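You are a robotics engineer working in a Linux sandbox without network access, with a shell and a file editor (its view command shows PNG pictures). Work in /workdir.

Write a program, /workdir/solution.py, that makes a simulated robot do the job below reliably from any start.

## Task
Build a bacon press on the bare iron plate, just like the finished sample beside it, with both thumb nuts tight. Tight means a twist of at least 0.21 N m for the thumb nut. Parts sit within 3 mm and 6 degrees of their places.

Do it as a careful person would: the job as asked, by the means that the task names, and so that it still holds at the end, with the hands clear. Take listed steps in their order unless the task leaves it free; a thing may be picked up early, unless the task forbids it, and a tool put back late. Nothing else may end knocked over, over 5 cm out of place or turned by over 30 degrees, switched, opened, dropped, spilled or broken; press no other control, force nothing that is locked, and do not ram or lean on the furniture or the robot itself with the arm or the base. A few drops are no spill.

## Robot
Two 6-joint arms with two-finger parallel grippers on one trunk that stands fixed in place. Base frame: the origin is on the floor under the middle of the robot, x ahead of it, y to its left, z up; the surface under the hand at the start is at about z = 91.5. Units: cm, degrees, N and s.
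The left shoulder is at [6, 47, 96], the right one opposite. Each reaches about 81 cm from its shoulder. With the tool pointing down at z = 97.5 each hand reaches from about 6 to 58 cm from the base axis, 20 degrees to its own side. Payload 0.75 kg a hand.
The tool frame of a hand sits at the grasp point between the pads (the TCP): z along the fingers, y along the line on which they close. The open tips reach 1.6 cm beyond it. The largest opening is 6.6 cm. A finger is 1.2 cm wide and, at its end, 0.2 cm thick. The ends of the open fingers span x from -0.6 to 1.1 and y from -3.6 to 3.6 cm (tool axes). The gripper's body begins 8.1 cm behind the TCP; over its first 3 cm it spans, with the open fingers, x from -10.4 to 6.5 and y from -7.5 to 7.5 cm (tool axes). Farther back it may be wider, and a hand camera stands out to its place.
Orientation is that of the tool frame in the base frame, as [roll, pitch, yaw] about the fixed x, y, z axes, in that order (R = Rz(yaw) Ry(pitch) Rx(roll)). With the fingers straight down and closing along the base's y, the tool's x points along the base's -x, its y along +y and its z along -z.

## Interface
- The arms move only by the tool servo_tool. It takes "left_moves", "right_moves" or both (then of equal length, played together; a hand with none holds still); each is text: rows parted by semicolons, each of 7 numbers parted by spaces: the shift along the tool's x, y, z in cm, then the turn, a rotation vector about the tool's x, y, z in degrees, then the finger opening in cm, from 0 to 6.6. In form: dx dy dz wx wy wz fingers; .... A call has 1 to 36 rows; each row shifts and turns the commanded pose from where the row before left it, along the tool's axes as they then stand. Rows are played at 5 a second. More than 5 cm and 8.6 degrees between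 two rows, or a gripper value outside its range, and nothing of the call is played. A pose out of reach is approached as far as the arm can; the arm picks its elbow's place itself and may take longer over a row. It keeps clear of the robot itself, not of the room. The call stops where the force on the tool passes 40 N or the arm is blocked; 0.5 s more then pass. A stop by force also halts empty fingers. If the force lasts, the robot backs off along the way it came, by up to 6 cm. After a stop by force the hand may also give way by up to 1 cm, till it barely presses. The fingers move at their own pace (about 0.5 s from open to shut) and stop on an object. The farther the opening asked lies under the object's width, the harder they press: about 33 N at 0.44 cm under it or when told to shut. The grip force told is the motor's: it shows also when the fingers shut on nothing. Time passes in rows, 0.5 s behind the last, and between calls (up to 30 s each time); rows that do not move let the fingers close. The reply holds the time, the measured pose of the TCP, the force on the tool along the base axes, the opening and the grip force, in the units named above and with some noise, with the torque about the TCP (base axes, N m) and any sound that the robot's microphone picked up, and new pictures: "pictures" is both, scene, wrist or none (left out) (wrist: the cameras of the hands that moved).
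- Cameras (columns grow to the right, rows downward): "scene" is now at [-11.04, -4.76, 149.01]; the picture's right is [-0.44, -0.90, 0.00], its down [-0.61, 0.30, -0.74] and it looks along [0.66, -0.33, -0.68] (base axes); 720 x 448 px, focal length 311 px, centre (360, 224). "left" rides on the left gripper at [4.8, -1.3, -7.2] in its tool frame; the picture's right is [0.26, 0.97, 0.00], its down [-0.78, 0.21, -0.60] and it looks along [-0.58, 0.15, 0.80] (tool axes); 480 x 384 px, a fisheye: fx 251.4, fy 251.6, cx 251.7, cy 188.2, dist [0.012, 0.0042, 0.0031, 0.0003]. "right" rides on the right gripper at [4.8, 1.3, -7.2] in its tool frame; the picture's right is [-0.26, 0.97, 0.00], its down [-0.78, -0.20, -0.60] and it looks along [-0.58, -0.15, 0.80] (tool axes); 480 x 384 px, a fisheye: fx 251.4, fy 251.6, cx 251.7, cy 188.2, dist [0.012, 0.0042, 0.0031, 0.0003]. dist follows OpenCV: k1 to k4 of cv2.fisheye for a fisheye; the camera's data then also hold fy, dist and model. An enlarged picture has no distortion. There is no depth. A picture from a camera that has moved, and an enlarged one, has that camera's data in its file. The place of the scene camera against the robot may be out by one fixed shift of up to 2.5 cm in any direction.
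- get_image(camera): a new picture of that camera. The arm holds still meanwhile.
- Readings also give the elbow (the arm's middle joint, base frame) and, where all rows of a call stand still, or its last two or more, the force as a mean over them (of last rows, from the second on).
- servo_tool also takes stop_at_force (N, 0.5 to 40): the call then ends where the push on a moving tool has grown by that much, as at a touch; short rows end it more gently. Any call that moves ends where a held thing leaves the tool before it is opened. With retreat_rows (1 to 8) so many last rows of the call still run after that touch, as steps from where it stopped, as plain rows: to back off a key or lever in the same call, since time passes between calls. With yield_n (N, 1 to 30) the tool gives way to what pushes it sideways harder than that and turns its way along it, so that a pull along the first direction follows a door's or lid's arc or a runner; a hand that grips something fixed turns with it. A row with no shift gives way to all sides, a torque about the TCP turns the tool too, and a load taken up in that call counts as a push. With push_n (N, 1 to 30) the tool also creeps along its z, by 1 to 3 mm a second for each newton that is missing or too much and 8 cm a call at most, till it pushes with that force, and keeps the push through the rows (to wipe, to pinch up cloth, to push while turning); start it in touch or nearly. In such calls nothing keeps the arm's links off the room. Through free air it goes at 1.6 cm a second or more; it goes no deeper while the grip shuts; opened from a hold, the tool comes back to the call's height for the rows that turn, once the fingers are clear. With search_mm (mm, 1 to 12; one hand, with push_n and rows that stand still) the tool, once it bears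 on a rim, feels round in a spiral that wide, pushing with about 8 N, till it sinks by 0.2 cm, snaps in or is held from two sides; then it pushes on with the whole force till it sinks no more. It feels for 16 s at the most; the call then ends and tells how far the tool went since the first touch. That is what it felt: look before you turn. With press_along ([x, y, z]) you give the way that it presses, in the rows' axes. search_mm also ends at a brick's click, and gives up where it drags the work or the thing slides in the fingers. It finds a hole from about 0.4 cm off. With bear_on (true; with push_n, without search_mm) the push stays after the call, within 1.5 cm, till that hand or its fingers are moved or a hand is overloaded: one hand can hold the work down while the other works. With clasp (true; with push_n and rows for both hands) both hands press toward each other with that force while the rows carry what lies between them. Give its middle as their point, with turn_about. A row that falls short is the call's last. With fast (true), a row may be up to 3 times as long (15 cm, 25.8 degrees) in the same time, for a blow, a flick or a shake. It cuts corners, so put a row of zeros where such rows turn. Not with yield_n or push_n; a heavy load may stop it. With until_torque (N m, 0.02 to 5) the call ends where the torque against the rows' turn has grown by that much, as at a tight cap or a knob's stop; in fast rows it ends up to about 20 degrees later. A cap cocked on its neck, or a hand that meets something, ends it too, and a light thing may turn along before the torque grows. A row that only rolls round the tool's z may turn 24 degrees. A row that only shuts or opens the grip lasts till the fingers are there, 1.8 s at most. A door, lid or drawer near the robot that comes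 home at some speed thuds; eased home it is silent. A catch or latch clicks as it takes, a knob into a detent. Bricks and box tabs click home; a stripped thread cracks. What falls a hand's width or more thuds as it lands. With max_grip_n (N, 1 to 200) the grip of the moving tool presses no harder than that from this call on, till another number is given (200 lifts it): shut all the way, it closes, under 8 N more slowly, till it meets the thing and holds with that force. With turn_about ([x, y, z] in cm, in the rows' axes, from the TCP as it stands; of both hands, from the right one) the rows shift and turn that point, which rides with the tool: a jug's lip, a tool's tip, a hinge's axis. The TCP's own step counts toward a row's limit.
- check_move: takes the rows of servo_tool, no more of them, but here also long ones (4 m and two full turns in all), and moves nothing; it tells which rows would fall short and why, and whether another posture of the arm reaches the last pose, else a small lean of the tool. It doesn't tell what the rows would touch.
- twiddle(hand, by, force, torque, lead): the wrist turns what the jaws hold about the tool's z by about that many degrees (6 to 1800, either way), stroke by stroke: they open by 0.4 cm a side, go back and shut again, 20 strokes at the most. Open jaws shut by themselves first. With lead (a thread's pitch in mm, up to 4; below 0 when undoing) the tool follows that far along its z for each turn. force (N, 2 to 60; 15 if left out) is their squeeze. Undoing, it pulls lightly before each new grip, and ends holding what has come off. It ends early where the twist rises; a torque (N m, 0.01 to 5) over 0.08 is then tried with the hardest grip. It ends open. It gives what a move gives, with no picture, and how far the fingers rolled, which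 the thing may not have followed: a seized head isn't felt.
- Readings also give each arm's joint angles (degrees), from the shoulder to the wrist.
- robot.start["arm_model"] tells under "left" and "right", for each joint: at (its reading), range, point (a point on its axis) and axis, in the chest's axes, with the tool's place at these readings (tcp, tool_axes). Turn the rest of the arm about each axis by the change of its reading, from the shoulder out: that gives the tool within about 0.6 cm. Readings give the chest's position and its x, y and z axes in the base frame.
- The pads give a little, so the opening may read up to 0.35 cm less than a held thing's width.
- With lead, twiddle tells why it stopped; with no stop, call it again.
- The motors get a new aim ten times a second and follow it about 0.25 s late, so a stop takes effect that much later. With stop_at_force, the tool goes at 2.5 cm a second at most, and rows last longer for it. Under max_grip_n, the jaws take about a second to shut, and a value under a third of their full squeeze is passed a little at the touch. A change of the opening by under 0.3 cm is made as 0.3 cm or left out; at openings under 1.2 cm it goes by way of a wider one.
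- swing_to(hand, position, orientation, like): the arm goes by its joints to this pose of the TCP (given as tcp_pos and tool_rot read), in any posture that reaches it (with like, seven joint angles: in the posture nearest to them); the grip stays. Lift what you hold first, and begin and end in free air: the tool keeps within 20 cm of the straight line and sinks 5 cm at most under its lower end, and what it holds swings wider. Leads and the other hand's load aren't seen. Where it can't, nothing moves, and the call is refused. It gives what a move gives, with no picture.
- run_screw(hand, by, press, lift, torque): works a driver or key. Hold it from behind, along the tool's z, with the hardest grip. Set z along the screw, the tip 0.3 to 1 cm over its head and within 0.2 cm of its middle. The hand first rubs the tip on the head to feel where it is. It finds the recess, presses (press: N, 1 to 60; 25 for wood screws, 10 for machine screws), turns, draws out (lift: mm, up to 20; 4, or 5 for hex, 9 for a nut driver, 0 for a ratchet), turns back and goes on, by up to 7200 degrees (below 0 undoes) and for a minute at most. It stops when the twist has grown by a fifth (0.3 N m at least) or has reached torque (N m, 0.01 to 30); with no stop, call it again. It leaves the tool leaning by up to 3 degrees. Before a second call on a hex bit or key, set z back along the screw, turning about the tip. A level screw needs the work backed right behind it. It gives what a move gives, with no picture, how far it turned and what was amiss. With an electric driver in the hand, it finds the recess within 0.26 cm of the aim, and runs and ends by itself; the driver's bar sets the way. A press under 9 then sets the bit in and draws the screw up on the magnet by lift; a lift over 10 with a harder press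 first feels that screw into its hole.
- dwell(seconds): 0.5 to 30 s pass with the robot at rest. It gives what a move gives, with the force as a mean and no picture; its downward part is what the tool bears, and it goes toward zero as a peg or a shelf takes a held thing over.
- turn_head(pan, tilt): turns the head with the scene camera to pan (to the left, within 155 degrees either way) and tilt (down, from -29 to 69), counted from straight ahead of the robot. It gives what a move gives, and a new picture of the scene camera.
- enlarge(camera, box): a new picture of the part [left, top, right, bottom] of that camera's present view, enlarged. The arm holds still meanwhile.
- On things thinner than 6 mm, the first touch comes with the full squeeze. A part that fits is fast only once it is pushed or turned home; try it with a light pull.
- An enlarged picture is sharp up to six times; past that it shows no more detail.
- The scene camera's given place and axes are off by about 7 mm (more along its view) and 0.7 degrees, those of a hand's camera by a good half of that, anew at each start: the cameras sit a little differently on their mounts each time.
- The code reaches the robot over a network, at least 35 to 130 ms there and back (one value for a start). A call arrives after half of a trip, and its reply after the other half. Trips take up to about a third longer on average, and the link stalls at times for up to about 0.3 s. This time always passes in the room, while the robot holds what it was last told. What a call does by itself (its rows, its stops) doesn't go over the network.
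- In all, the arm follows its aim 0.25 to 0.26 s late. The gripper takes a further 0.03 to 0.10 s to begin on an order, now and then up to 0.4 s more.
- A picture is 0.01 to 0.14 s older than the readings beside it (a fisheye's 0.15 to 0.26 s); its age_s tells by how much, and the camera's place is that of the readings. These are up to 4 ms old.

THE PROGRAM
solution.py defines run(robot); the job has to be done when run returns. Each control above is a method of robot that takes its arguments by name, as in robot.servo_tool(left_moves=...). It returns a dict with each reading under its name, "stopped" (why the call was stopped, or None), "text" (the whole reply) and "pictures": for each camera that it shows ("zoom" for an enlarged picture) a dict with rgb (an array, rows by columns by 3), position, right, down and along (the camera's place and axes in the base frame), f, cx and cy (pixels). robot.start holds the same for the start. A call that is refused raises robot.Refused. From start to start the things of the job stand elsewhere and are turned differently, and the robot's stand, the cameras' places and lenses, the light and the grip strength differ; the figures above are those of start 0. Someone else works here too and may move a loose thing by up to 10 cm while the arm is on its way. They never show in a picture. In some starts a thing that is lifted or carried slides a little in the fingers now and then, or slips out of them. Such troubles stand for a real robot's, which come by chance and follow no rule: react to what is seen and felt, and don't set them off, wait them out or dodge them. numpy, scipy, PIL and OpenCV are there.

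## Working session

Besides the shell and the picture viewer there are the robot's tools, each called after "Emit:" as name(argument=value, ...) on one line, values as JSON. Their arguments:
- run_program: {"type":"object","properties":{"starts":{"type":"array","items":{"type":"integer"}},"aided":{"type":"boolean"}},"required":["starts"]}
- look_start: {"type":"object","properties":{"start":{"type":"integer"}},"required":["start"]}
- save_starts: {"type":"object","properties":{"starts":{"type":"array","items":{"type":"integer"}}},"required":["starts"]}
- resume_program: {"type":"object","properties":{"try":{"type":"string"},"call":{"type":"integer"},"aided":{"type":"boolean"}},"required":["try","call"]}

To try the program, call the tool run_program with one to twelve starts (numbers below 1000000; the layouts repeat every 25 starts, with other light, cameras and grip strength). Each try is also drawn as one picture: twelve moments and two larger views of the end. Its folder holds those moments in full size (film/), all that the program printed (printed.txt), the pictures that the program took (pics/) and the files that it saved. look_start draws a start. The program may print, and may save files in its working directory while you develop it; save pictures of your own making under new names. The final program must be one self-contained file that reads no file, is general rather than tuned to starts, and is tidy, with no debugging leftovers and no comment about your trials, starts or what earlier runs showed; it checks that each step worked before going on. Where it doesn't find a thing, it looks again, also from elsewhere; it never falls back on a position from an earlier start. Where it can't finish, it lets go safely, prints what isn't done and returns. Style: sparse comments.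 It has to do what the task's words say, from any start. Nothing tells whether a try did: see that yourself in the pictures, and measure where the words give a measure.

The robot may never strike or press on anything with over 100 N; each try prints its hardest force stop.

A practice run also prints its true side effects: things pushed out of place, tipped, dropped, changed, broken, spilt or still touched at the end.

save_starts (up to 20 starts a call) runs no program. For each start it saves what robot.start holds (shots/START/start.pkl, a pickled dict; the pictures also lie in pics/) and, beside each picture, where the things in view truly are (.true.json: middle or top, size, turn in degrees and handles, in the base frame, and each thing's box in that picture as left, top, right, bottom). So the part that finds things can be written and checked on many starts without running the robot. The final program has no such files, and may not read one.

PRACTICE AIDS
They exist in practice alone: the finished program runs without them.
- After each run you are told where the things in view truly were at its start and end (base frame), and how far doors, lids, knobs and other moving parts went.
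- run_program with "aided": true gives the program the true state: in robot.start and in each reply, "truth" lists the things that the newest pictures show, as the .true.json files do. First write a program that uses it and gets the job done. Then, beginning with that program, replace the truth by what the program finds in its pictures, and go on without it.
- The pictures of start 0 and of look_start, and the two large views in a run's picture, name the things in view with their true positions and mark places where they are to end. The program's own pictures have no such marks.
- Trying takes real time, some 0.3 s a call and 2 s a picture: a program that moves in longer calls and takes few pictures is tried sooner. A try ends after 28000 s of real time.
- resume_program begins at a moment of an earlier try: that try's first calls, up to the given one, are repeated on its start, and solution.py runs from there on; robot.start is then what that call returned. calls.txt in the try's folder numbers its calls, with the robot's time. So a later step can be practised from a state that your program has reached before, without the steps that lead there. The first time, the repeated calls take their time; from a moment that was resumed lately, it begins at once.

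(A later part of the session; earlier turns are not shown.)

```bash
cd /workdir; wc -l src/*.py; cat src/a_geom.py src/b_vision.py src/c_belief.py
```

```text
  226 src/a_geom.py
  162 src/b_vision.py
   82 src/c_belief.py
  237 src/d_arm.py
  127 src/e_survey.py
  201 src/f_watch.py
  220 src/g_plan.py
  224 src/h_build.py
  234 src/i_build.py
 1713 total
"""Builds the bacon press with a self-calibrating two-arm robot. Units: cm and radians."""
from collections import namedtuple
from functools import partial

import cv2
import numpy as np
from scipy.spatial.transform import Rotation

DEG = np.pi / 180
TABLE = 91.5
UP = np.array([0.0, 0.0, 1.0])
HALF_TURN = np.diag([-1.0, -1.0, 1.0, 1.0])


class Setback(Exception):
    """A step went wrong and may be tried again."""


class Hopeless(Exception):
    """The job cannot be finished."""


# ---------------------------------------------------------------- geometry

def rot(v):
    return cv2.Rodrigues(np.asarray(v, float))[0]


def unrot(R):
    w = np.array([R[2, 1] - R[1, 2], R[0, 2] - R[2, 0], R[1, 0] - R[0, 1]]) / 2
    s, c = np.linalg.norm(w), (np.trace(R) - 1) / 2
    if c < -0.9:
        return Rotation.from_matrix(R).as_rotvec()
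    return w if s < 1e-9 else w * np.arctan2(s, c) / s


def pose(p=(0, 0, 0), R=None):
    T = np.eye(4)
    T[:3, 3] = p
    if R is not None:
        T[:3, :3] = R
    return T


def inv(T):
    return pose(-T[:3, :3].T @ T[:3, 3], T[:3, :3].T)


def step(twist):
    return pose(twist[:3], rot(twist[3:]))


def between(A, B):
    """The twist, in A's axes, that leads from pose A to pose B."""
    D = inv(A) @ B
    return np.r_[D[:3, 3], unrot(D[:3, :3])]


def apply(T, X):
    return np.asarray(X) @ T[:3, :3].T + T[:3, 3]


def flat(xy, yaw=0.0, z=TABLE):
    return pose((xy[0], xy[1], z), rot(UP * yaw))


def shifted(T, d):
    return pose(T[:3, 3] + d, T[:3, :3])


def yaw_of(T):
    return np.arctan2(T[1, 0], T[0, 0])


def heading(v):
    return np.arctan2(v[1], v[0])


def unit(a):
    return np.array([np.cos(a), np.sin(a)])


def wrap(a, period=2 * np.pi):
    return (a + period / 2) % period - period / 2


def facing(yaw, lean=0.0, tilt=0.0):
    """Tool axes: fingers down, the hand camera looking along yaw, fingers leaning that way and tilted to its left."""
    return rot(UP * yaw) @ rot([tilt, 0, 0]) @ rot([0, -lean, 0]) @ np.diag([-1.0, 1.0, -1.0])


# ---------------------------------------------------------------- shapes

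STUD_X, STUD_TOP, SLAB = 4.75, 10.9, 1.2
FINGER_TIP = 1.6


def outline(length, width, r, z, x=0.0):
    """A closed rectangle with rounded corners at height z."""
    points = [[x + sx * (length / 2 - r) + r * np.cos(a), sy * (width / 2 - r) + r * np.sin(a), z]
              for k, (sx, sy) in enumerate(((1, 1), (-1, 1), (-1, -1), (1, -1)))
              for a in np.linspace(k, k + 1, 7 if r else 1) * np.pi / 2]
    return np.array(points + points[:1])


def ring(r, z, x=0.0):
    a = np.linspace(0, 2 * np.pi, 33)
    return np.c_[x + r * np.cos(a), r * np.sin(a), np.full(len(a), z)]


class Block:
    """An upright box with rounded corners, for clearances and for what hides the view."""

    def __init__(self, length, width, r, height, x=0.0):
        self.core, self.r, self.height, self.x = np.array([length, width]) / 2 - r, r, height, x
        self.solid = np.vstack([outline(length, width, r, z, x) for z in (0, height)])

    def distance(self, X):
        side = np.linalg.norm(np.maximum(np.abs(X[..., :2] - [self.x, 0]) - self.core, 0), axis=-1) - self.r
        above = X[..., 2] - self.height
        return np.hypot(np.maximum(side, 0), np.maximum(above, 0)) + np.minimum(np.maximum(side, above), 0)


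class Shape:
    """Convex solids that give silhouettes, and closed lines that show from the side where they run anticlockwise."""

    def __init__(self, size, solids, lines=(), corner=0.0):
        self.length, self.width, self.height = size
        self.solids, self.lines = [np.vstack(s) for s in solids], list(lines)
        self.round, self.small, self.stack = self.length == self.width, self.length < 4, []
        self.blocks = [Block(self.length, self.width, self.width / 2 if self.round else corner, self.height)]
        half = np.array([self.length, self.width]) / 2
        spread = np.vstack([ring(half[0], 0)[:32:4]] if self.round else
                           [np.linspace([-half[0], y, 0], [half[0], y, 0], 11) for y in (-half[1], 0, half[1])])
        self.foot = np.vstack([spread, np.zeros(3)])


def both_ends(lines, height):
    return lines + [line[::-1] * [1, 1, -1] + height * UP for line in lines]


def bar(width, height, edge=0.0):
    holes = [ring(0.39, height, x) for x in (-STUD_X, STUD_X)]
    if not edge:
        top = outline(13.5, width, 0, height)
        return Shape((13.5, width, height), [[outline(13.5, width, 0, 0), top]], holes + [top])
    layers = []
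    for a in np.linspace(0, np.pi / 2, 5):
        cut, drop = edge * (1 - np.cos(a)), edge * (1 - np.sin(a))
        layers += [outline(13.5 - 2 * cut, width - 2 * cut, edge - cut + 0.01, z) for z in (drop, height - drop)]
    return Shape((13.5, width, height), [layers], both_ends(holes, height))


def sleeve(r, height):
    layers = [ring(r - 0.05, 0), ring(r, 0.05), ring(r, height - 0.05), ring(r - 0.05, height)]
    lines = [ring(0.48, height), ring(0.35, height - 0.12), layers[-1]]
    return Shape((2 * r, 2 * r, height), [layers], both_ends(lines, height))


def thumb_nut():
    underside = [ring(r, z)[::-1] for r, z in ((0.34, 0), (0.75, 0), (1.35, 0.5))]
    return Shape((2.8, 2.8, 1.5), [[ring(1.35, 0.5), ring(1.35, 1.42), ring(1.3, 1.5)]],
                 [ring(0.34, 1.5), ring(1.3, 1.5)] + underside)


def toppled(shape, turn):
    """The shape as it lies after a turn, in degrees, about a level axis."""
    R = rot(np.array(turn) * DEG)
    X = np.vstack(shape.solids + shape.lines) @ R.T
    low, high = X.min(0), X.max(0)
    T = pose(-np.r_[(low + high)[:2] / 2, low[2]], R)
    return Shape((high - low).round(1), [[apply(T, solid)] for solid in shape.solids],
                 [apply(T, line) for line in shape.lines])


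def plate(stack=SLAB):
    """The iron plate, with parts stacked on it up to the given height."""
    slab = [outline(17, 9.5, 1.2, 0), outline(17, 9.5, 1.2, SLAB - 0.1), outline(16.8, 9.3, 1.1, SLAB)]
    studs = [[ring(0.3, stack, x), ring(0.3, STUD_TOP - 0.15, x), ring(0.2, STUD_TOP, x)]
             for x in (-STUD_X, STUD_X) if stack < STUD_TOP - 0.5]
    shape = Shape((17, 9.5, SLAB), [slab] + studs, corner=1.2)
    shape.blocks += [Block(0.6, 0.6, 0.3, STUD_TOP, x) for x in (-STUD_X, STUD_X)]
    shape.stack = [Block(13.5, width, 0, min(stack, top)) for width, top in ((5.2, 2.4), (3.6, 6.1), (2.8, 12))
                   if stack > SLAB]
    shape.blocks += shape.stack
    return shape


SHAPES = {
    'plate': plate(), 'sample': plate(11.2),
    'weight': bar(5.2, 1.2), 'shield': bar(3.6, 1.0), 'grip': bar(2.8, 2.0, 0.5),
    'spacer': sleeve(0.95, 3.4), 'ferrule': sleeve(1.05, 1.6), 'nut': thumb_nut(),
    'tip': Shape((0.6, 0.6, 1.0), [[ring(0.3, 0), ring(0.3, 0.85), ring(0.2, 1.0)]], [ring(0.2, 1.0)]),
}
SHAPES.update({'lying ' + name: toppled(SHAPES[name], (0, -90, 0)) for name in ('spacer', 'ferrule', 'nut')})
SHAPES.update({'lying grip': toppled(SHAPES['grip'], (90, 0, 0)), 'upturned nut': toppled(SHAPES['nut'], (180, 0, 0))})


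def finger(sign, opening, z):
    """Corners of a finger's section at depth z of the tool frame: outer and inner front, inner and outer back."""
    up = FINGER_TIP - z
    front, back = 0.9 + 0.19 * up, -0.13 - 0.36 * up
    inner, outer = sign * (opening / 2 + 0.098 * up), sign * (opening / 2 + 0.1 + 0.45 * up)
    return np.array([[front, outer, z], [front, inner, z], [back, inner, z], [back, outer, z]])


def finger_solid(sign, opening):
    knuckle = [[x, sign * (opening / 2 + 3.5), -5.5] for x in (-2, 3.2)]
    return np.vstack([finger(sign, opening, FINGER_TIP), finger(sign, opening, -5.5), knuckle])


def finger_edges(opening):
    lines = [np.vstack([finger(s, opening, -3)[0], finger(s, opening, FINGER_TIP)[:3], finger(s, opening, -3)[2]])
             for s in (-1, 1)]
    return Shape((opening, 1, 0), [], lines)


def lattice(low, high, gap):
    axes = [np.linspace(a, b, int(np.ceil((b - a) / gap)) + 1) for a, b in zip(low, high)]
    return np.stack(np.meshgrid(*axes, indexing='ij'), -1).reshape(-1, len(axes))


GRIPPER_BODY = np.vstack([lattice((-10.4, -7.5, -8.1), (6.5, 7.5, -8.1), 1.3),
                          lattice((-10.4, -7.5, -11), (6.5, 7.5, -11), 2.5),
                          lattice((4.0, -2, -6.8), (5.8, 2, -6.8), 1.3),
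                          lattice((-5, -4, -21), (5, 4, -14), 4)])


# ---------------------------------------------------------------- pictures

def camera_pose(picture):
    axes = Rotation.from_matrix(np.c_[picture['right'], picture['down'], picture['along']])
    return pose(picture['position'], axes.as_matrix())


class View:
    """A picture, with its lens and the edges in it."""

    def __init__(self, picture):
        self.rgb = picture['rgb']
        self.f, self.centre = picture['f'], np.array([picture['cx'], picture['cy']]) - 0.5
        self.dist = picture.get('dist')
        self.size = np.array(self.rgb.shape[1::-1])
        self.tone = cv2.GaussianBlur(16 * np.sqrt(self.rgb.astype(np.float32) + 8), (0, 0), 0.7)
        self.maps = {}

    def pixels(self, X):
        if self.dist is None:
            return self.centre + self.f * X[..., :2] / np.maximum(X[..., 2:], 0.3)
        r = np.linalg.norm(X[..., :2], axis=-1, keepdims=True) + 1e-9
        a = np.arctan2(r, X[..., 2:])
        return self.centre + self.f * X[..., :2] / r * a * np.polyval(np.r_[self.dist[::-1], 1], a * a)

    def rays(self, U):
        return np.c_[(np.atleast_2d(U) - self.centre) / self.f, np.ones(len(np.atleast_2d(U)))]

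    def inside(self, U, margin=3):
        return np.all((U > margin) & (U < self.size - 1 - margin), axis=-1)

    def sample(self, image, U):
        U = U.astype(np.float32)
        return cv2.remap(image, U[..., 0], U[..., 1], cv2.INTER_LINEAR, borderMode=cv2.BORDER_REPLICATE)

    def edge_maps(self, spread):
        """Edge strength in 8 directions, widened to the given number of pixels."""
        if spread not in self.maps:
            gx, gy = (cv2.Sobel(self.tone, -1, *d, scale=1 / 8) for d in ((1, 0), (0, 1)))
            g = np.sqrt((gx ** 2 + gy ** 2).mean(2))
            sharp = np.maximum(g - 0.7 * cv2.GaussianBlur(g, (0, 0), 3), 0)
            angle = np.arctan2(2 * (gx * gy).sum(2), (gx ** 2 - gy ** 2).sum(2)) / 2
            maps = [sharp / (sharp + 1.5) * np.cos(angle - k * np.pi / 8) ** 8 for k in range(8)]
            maps = [cv2.dilate(m.astype(np.float32), np.ones((spread, spread))) for m in maps]
            self.maps[spread] = np.array([cv2.GaussianBlur(m, (0, 0), 0.3 * spread + 0.3) for m in maps])
        return self.maps[spread]

    def cover(self, solids, grow=3):
        """Mask of what convex solids (in camera axes) hide."""
        mask = np.zeros(self.rgb.shape[:2], np.uint8)
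        for X in solids:
            X = X[X[:, 2] > 0.3]
            if len(X) > 2:
                hull = cv2.convexHull(np.clip(self.pixels(X), -2e4, 2e4).astype(np.int32))
                cv2.fillConvexPoly(mask, hull, 1)
        return cv2.dilate(mask, np.ones((2 * grow + 1,) * 2)) > 0


def silhouette(solid, T):
    X = apply(T, solid)
    d = X.mean(0) / np.linalg.norm(X.mean(0))
    a = np.cross(d, [0, 1, 0])
    plane = np.c_[X @ a, X @ np.cross(d, a)] / np.maximum(X @ d, 0.1)[:, None]
    order = cv2.convexHull((plane * 1000).astype(np.float32), returnPoints=False).ravel()
    return solid[np.r_[order, order[0]]]


def contour(view, shape, T, hidden=None, count=240):
    """Points on the edges that the view should show, with their pixels, normals and motion per twist."""
    lines, eye = [silhouette(s, T) for s in shape.solids], inv(T)[:3, 3]
    lines += [c for c in shape.lines if not shape.solids or np.cross(c[:-1], c[1:]).sum(0) @ (eye - c[0]) > 0]
    A, B = np.vstack([c[:-1] for c in lines]), np.vstack([c[1:] for c in lines])
    ends = [np.clip(view.pixels(apply(T, X)), -view.size, 2 * view.size) for X in (A, B)]
    run = np.r_[0, np.cumsum(np.linalg.norm(ends[1] - ends[0], axis=1) + 1e-9)]
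    gap = max(2.0, run[-1] / count)
    at = np.arange(gap / 2, run[-1], gap)
    i = np.searchsorted(run, at) - 1
    along = B[i] - A[i]
    X = A[i] + along * ((at - run[i]) / (run[i + 1] - run[i]))[:, None]
    U = view.pixels(apply(T, X))
    t = view.pixels(apply(T, X + 0.01 * along)) - U
    N = np.c_[t[:, 1], -t[:, 0]] / (np.linalg.norm(t, axis=1, keepdims=True) + 1e-12)
    ok = view.inside(U) & (apply(T, X)[:, 2] > 1)
    if hidden is not None:
        ok[ok] = ~hidden(apply(T, X[ok]), tuple(U[ok, ::-1].T.astype(int)))
    X, U, N = X[ok], U[ok], N[ok]
    J = np.stack([view.pixels(apply(T @ step(e), X)) - U for e in 1e-4 * np.eye(6)], -1) / 1e-4
    return U, N, J, ok.mean() if len(ok) else 0.0


def root(cov):
    value, vector = np.linalg.eigh(cov)
    return vector * np.sqrt(np.maximum(value, 0))


def rough_match(view, U, N, J, L):
    """Grid search along the three most uncertain ways in which the contour can move."""
    _, size, ways = np.linalg.svd(np.einsum('ni,nij->nj', N, J) @ L / np.sqrt(len(U) / 2), full_matrices=False)
    size, ways = size[:3], ways[:3]
    if size[0] < 1.2:
        return np.zeros(6), 2.0
    spread = 3
    while np.prod(2 * np.ceil(3 * size / spread) + 1) > 15000:
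        spread += 2
    axes = [np.arange(-int(3 * s / spread + 0.5), int(3 * s / spread + 0.5) + 1) * spread / max(s, 1e-6) for s in size]
    Z = np.stack(np.meshgrid(*axes), -1).reshape(-1, 3)
    Z = Z[(Z ** 2).sum(1) < 11]
    some = slice(None, None, max(1, len(U) // 110))
    V = U[some] + np.einsum('nij,kj->kni', J[some] @ L @ ways.T, Z)
    V = np.clip(V + 0.5, 0, view.size - 1).astype(int)
    bins = np.round(np.arctan2(N[some, 1], N[some, 0]) / (np.pi / 8)).astype(int) % 8
    score = view.edge_maps(spread)[bins, V[..., 1], V[..., 0]].mean(1) - 0.004 * (Z ** 2).sum(1)
    return L @ ways.T @ Z[score.argmax()], float(spread)


def edge_peaks(view, U, N, reach):
    """Offsets and strengths of the edges that cross each normal."""
    offsets = np.arange(-reach - 1, reach + 1.1, 0.5)
    line = U[:, None] + offsets[:, None] * N[:, None]
    side = np.c_[-N[:, 1], N[:, 0]][:, None]
    left, middle, right = (view.sample(view.tone, line + k * side) for k in (-1.0, 0.0, 1.0))
    tone = (left + middle + right) / 3
    g = np.sqrt(((tone[:, 2:] - tone[:, :-2]) ** 2).mean(2))
    across = np.sqrt(((right - left)[:, 2:-2] ** 2).mean(2)) / 2
    a, b, c = g[:, :-2], g[:, 1:-1], g[:, 2:]
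    peak = (b > a) & (b >= c) & (across < 0.6 * b + 0.3)
    place = offsets[2:-2] + 0.25 * (a - c) / np.minimum(a - 2 * b + c, -1e-6)
    b = np.maximum(b - 0.8, 0)
    return np.where(peak, place, 0), np.where(peak, b / (b + 3), 0)


class Sighting:
    """A shape fitted to a view: its pose T there, and the evidence as a quadratic (H, g) about T."""

    def __init__(self, view, shape, T0, cov, hidden=None):
        self.T, self.score, self.seen = T0, 0.0, 0.0
        self.H, self.g = np.zeros((6, 6)), np.zeros(6)
        L = root(cov)
        U, N, J, _ = contour(view, shape, T0, hidden)
        if len(U) < 20:
            return
        twist, width = rough_match(view, U, N, J, L)
        for width in (1.5 * width, max(0.6 * width, 1.5), 1.0):
            T = T0 @ step(twist)
            U, N, J, self.seen = contour(view, shape, T, hidden)
            if len(U) < 20:
                return
            place, strength = edge_peaks(view, U, N, np.ceil(2.5 * width))
            A, move, n = np.einsum('ni,nij->nj', N, J), np.zeros(6), np.arange(len(U))
            for w in width * np.array([1.0, 0.85, 0.7, 0.6]):
                fit = strength * np.exp(-0.5 * ((place - (A @ move)[:, None]) / w) ** 2)
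                best = fit.argmax(1)
                weight = fit[n, best] * min(1.0, 60 / len(U)) / (0.7 * w) ** 2
                H, g = A.T @ (A * weight[:, None]), A.T @ (weight * place[n, best])
                z = np.linalg.solve(np.eye(6) + L.T @ H @ L, L.T @ (g + H @ twist))
                move = L @ z - twist
            twist = twist + move
        self.T, self.H, self.g = T0 @ step(twist), H, g - H @ move
        self.score = float((strength * np.exp(-0.5 * (place - (A @ move)[:, None]) ** 2)).max(1).mean())
        self.points = U + N * (A @ move)[:, None], fit[n, best]


# ---------------------------------------------------------------- estimates

def nudged(value, twist):
    return value @ step(twist) if value.ndim == 2 else value + twist


class Belief:
    """Poses and joint offsets, six numbers each, with their common covariance (a Kalman filter)."""

    def __init__(self):
        self.value, self.slot, self.P = {}, {}, np.zeros((0, 0))

    def reset(self, key, value, sigma):
        if key not in self.slot:
            self.slot[key] = len(self.P) + np.arange(6)
            self.P = np.pad(self.P, (0, 6))
        self.P[self.slot[key]] = self.P[:, self.slot[key]] = 0
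        self.value[key] = value
        self.loosen(key, sigma)

    def loosen(self, key, sigma):
        self.P[self.slot[key], self.slot[key]] += np.square(sigma)

    def predict(self, model):
        T, J = model(self.value), np.zeros((6, len(self.P)))
        for key, slot in self.slot.items():
            for i, e in zip(slot, 1e-5 * np.eye(6)):
                J[:, i] = between(T, model({**self.value, key: nudged(self.value[key], e)})) / 1e-5
        return T, J

    def update(self, model, sighting, floor):
        """Takes in a sighting of model(values), trusting it no further than the covariance floor."""
        soften = np.linalg.inv(np.eye(6) + sighting.H @ floor)
        H, g = soften @ sighting.H, soften @ sighting.g
        before, change = self.value, np.zeros(len(self.P))
        for _ in range(2):
            T, J = self.predict(model)
            gain = self.P @ J.T @ np.linalg.inv(np.eye(6) + H @ J @ self.P @ J.T)
            change = gain @ (g - H @ (between(sighting.T, T) - J @ change))
            self.value = {key: nudged(before[key], change[slot]) for key, slot in self.slot.items()}
        self.P = self.P - gain @ H @ J @ self.P
        self.P = (self.P + self.P.T) / 2


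def on_top(spread, turn):
    """Doubt about a thing that stands on a level surface."""
    return np.array([spread, spread, 0, 0, 0, turn * DEG])


class Thing:
    """Something whose pose is kept in the belief, relative to what carries it (a hand, the plate or nothing)."""

    def __init__(self, belief, name):
        self.belief, self.name, self.kind = belief, name, name
        self.known, self.doubtful, self.carrier = False, False, None

    @property
    def shape(self):
        return SHAPES[self.kind]

    @property
    def kinds(self):
        """The ways in which it may be lying."""
        return [kind for kind in SHAPES if kind.endswith(self.name)] if self.doubtful else [self.kind]

    def put(self, T, sigma, carrier=None):
        self.known, self.carrier = True, carrier
        self.belief.reset(self, T, sigma * np.r_[np.ones(5), not self.shape.round])

    def locate(self, values=None):
        values = values or self.belief.value
        return self.carrier.locate(values) @ values[self] if self.carrier else values[self]

    @property
    def xy(self):
        return self.locate()[:2, 3]

    def distance(self, X):
        X = apply(inv(self.locate()), X)
        return np.min([block.distance(X) for block in self.shape.blocks], axis=0)
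```

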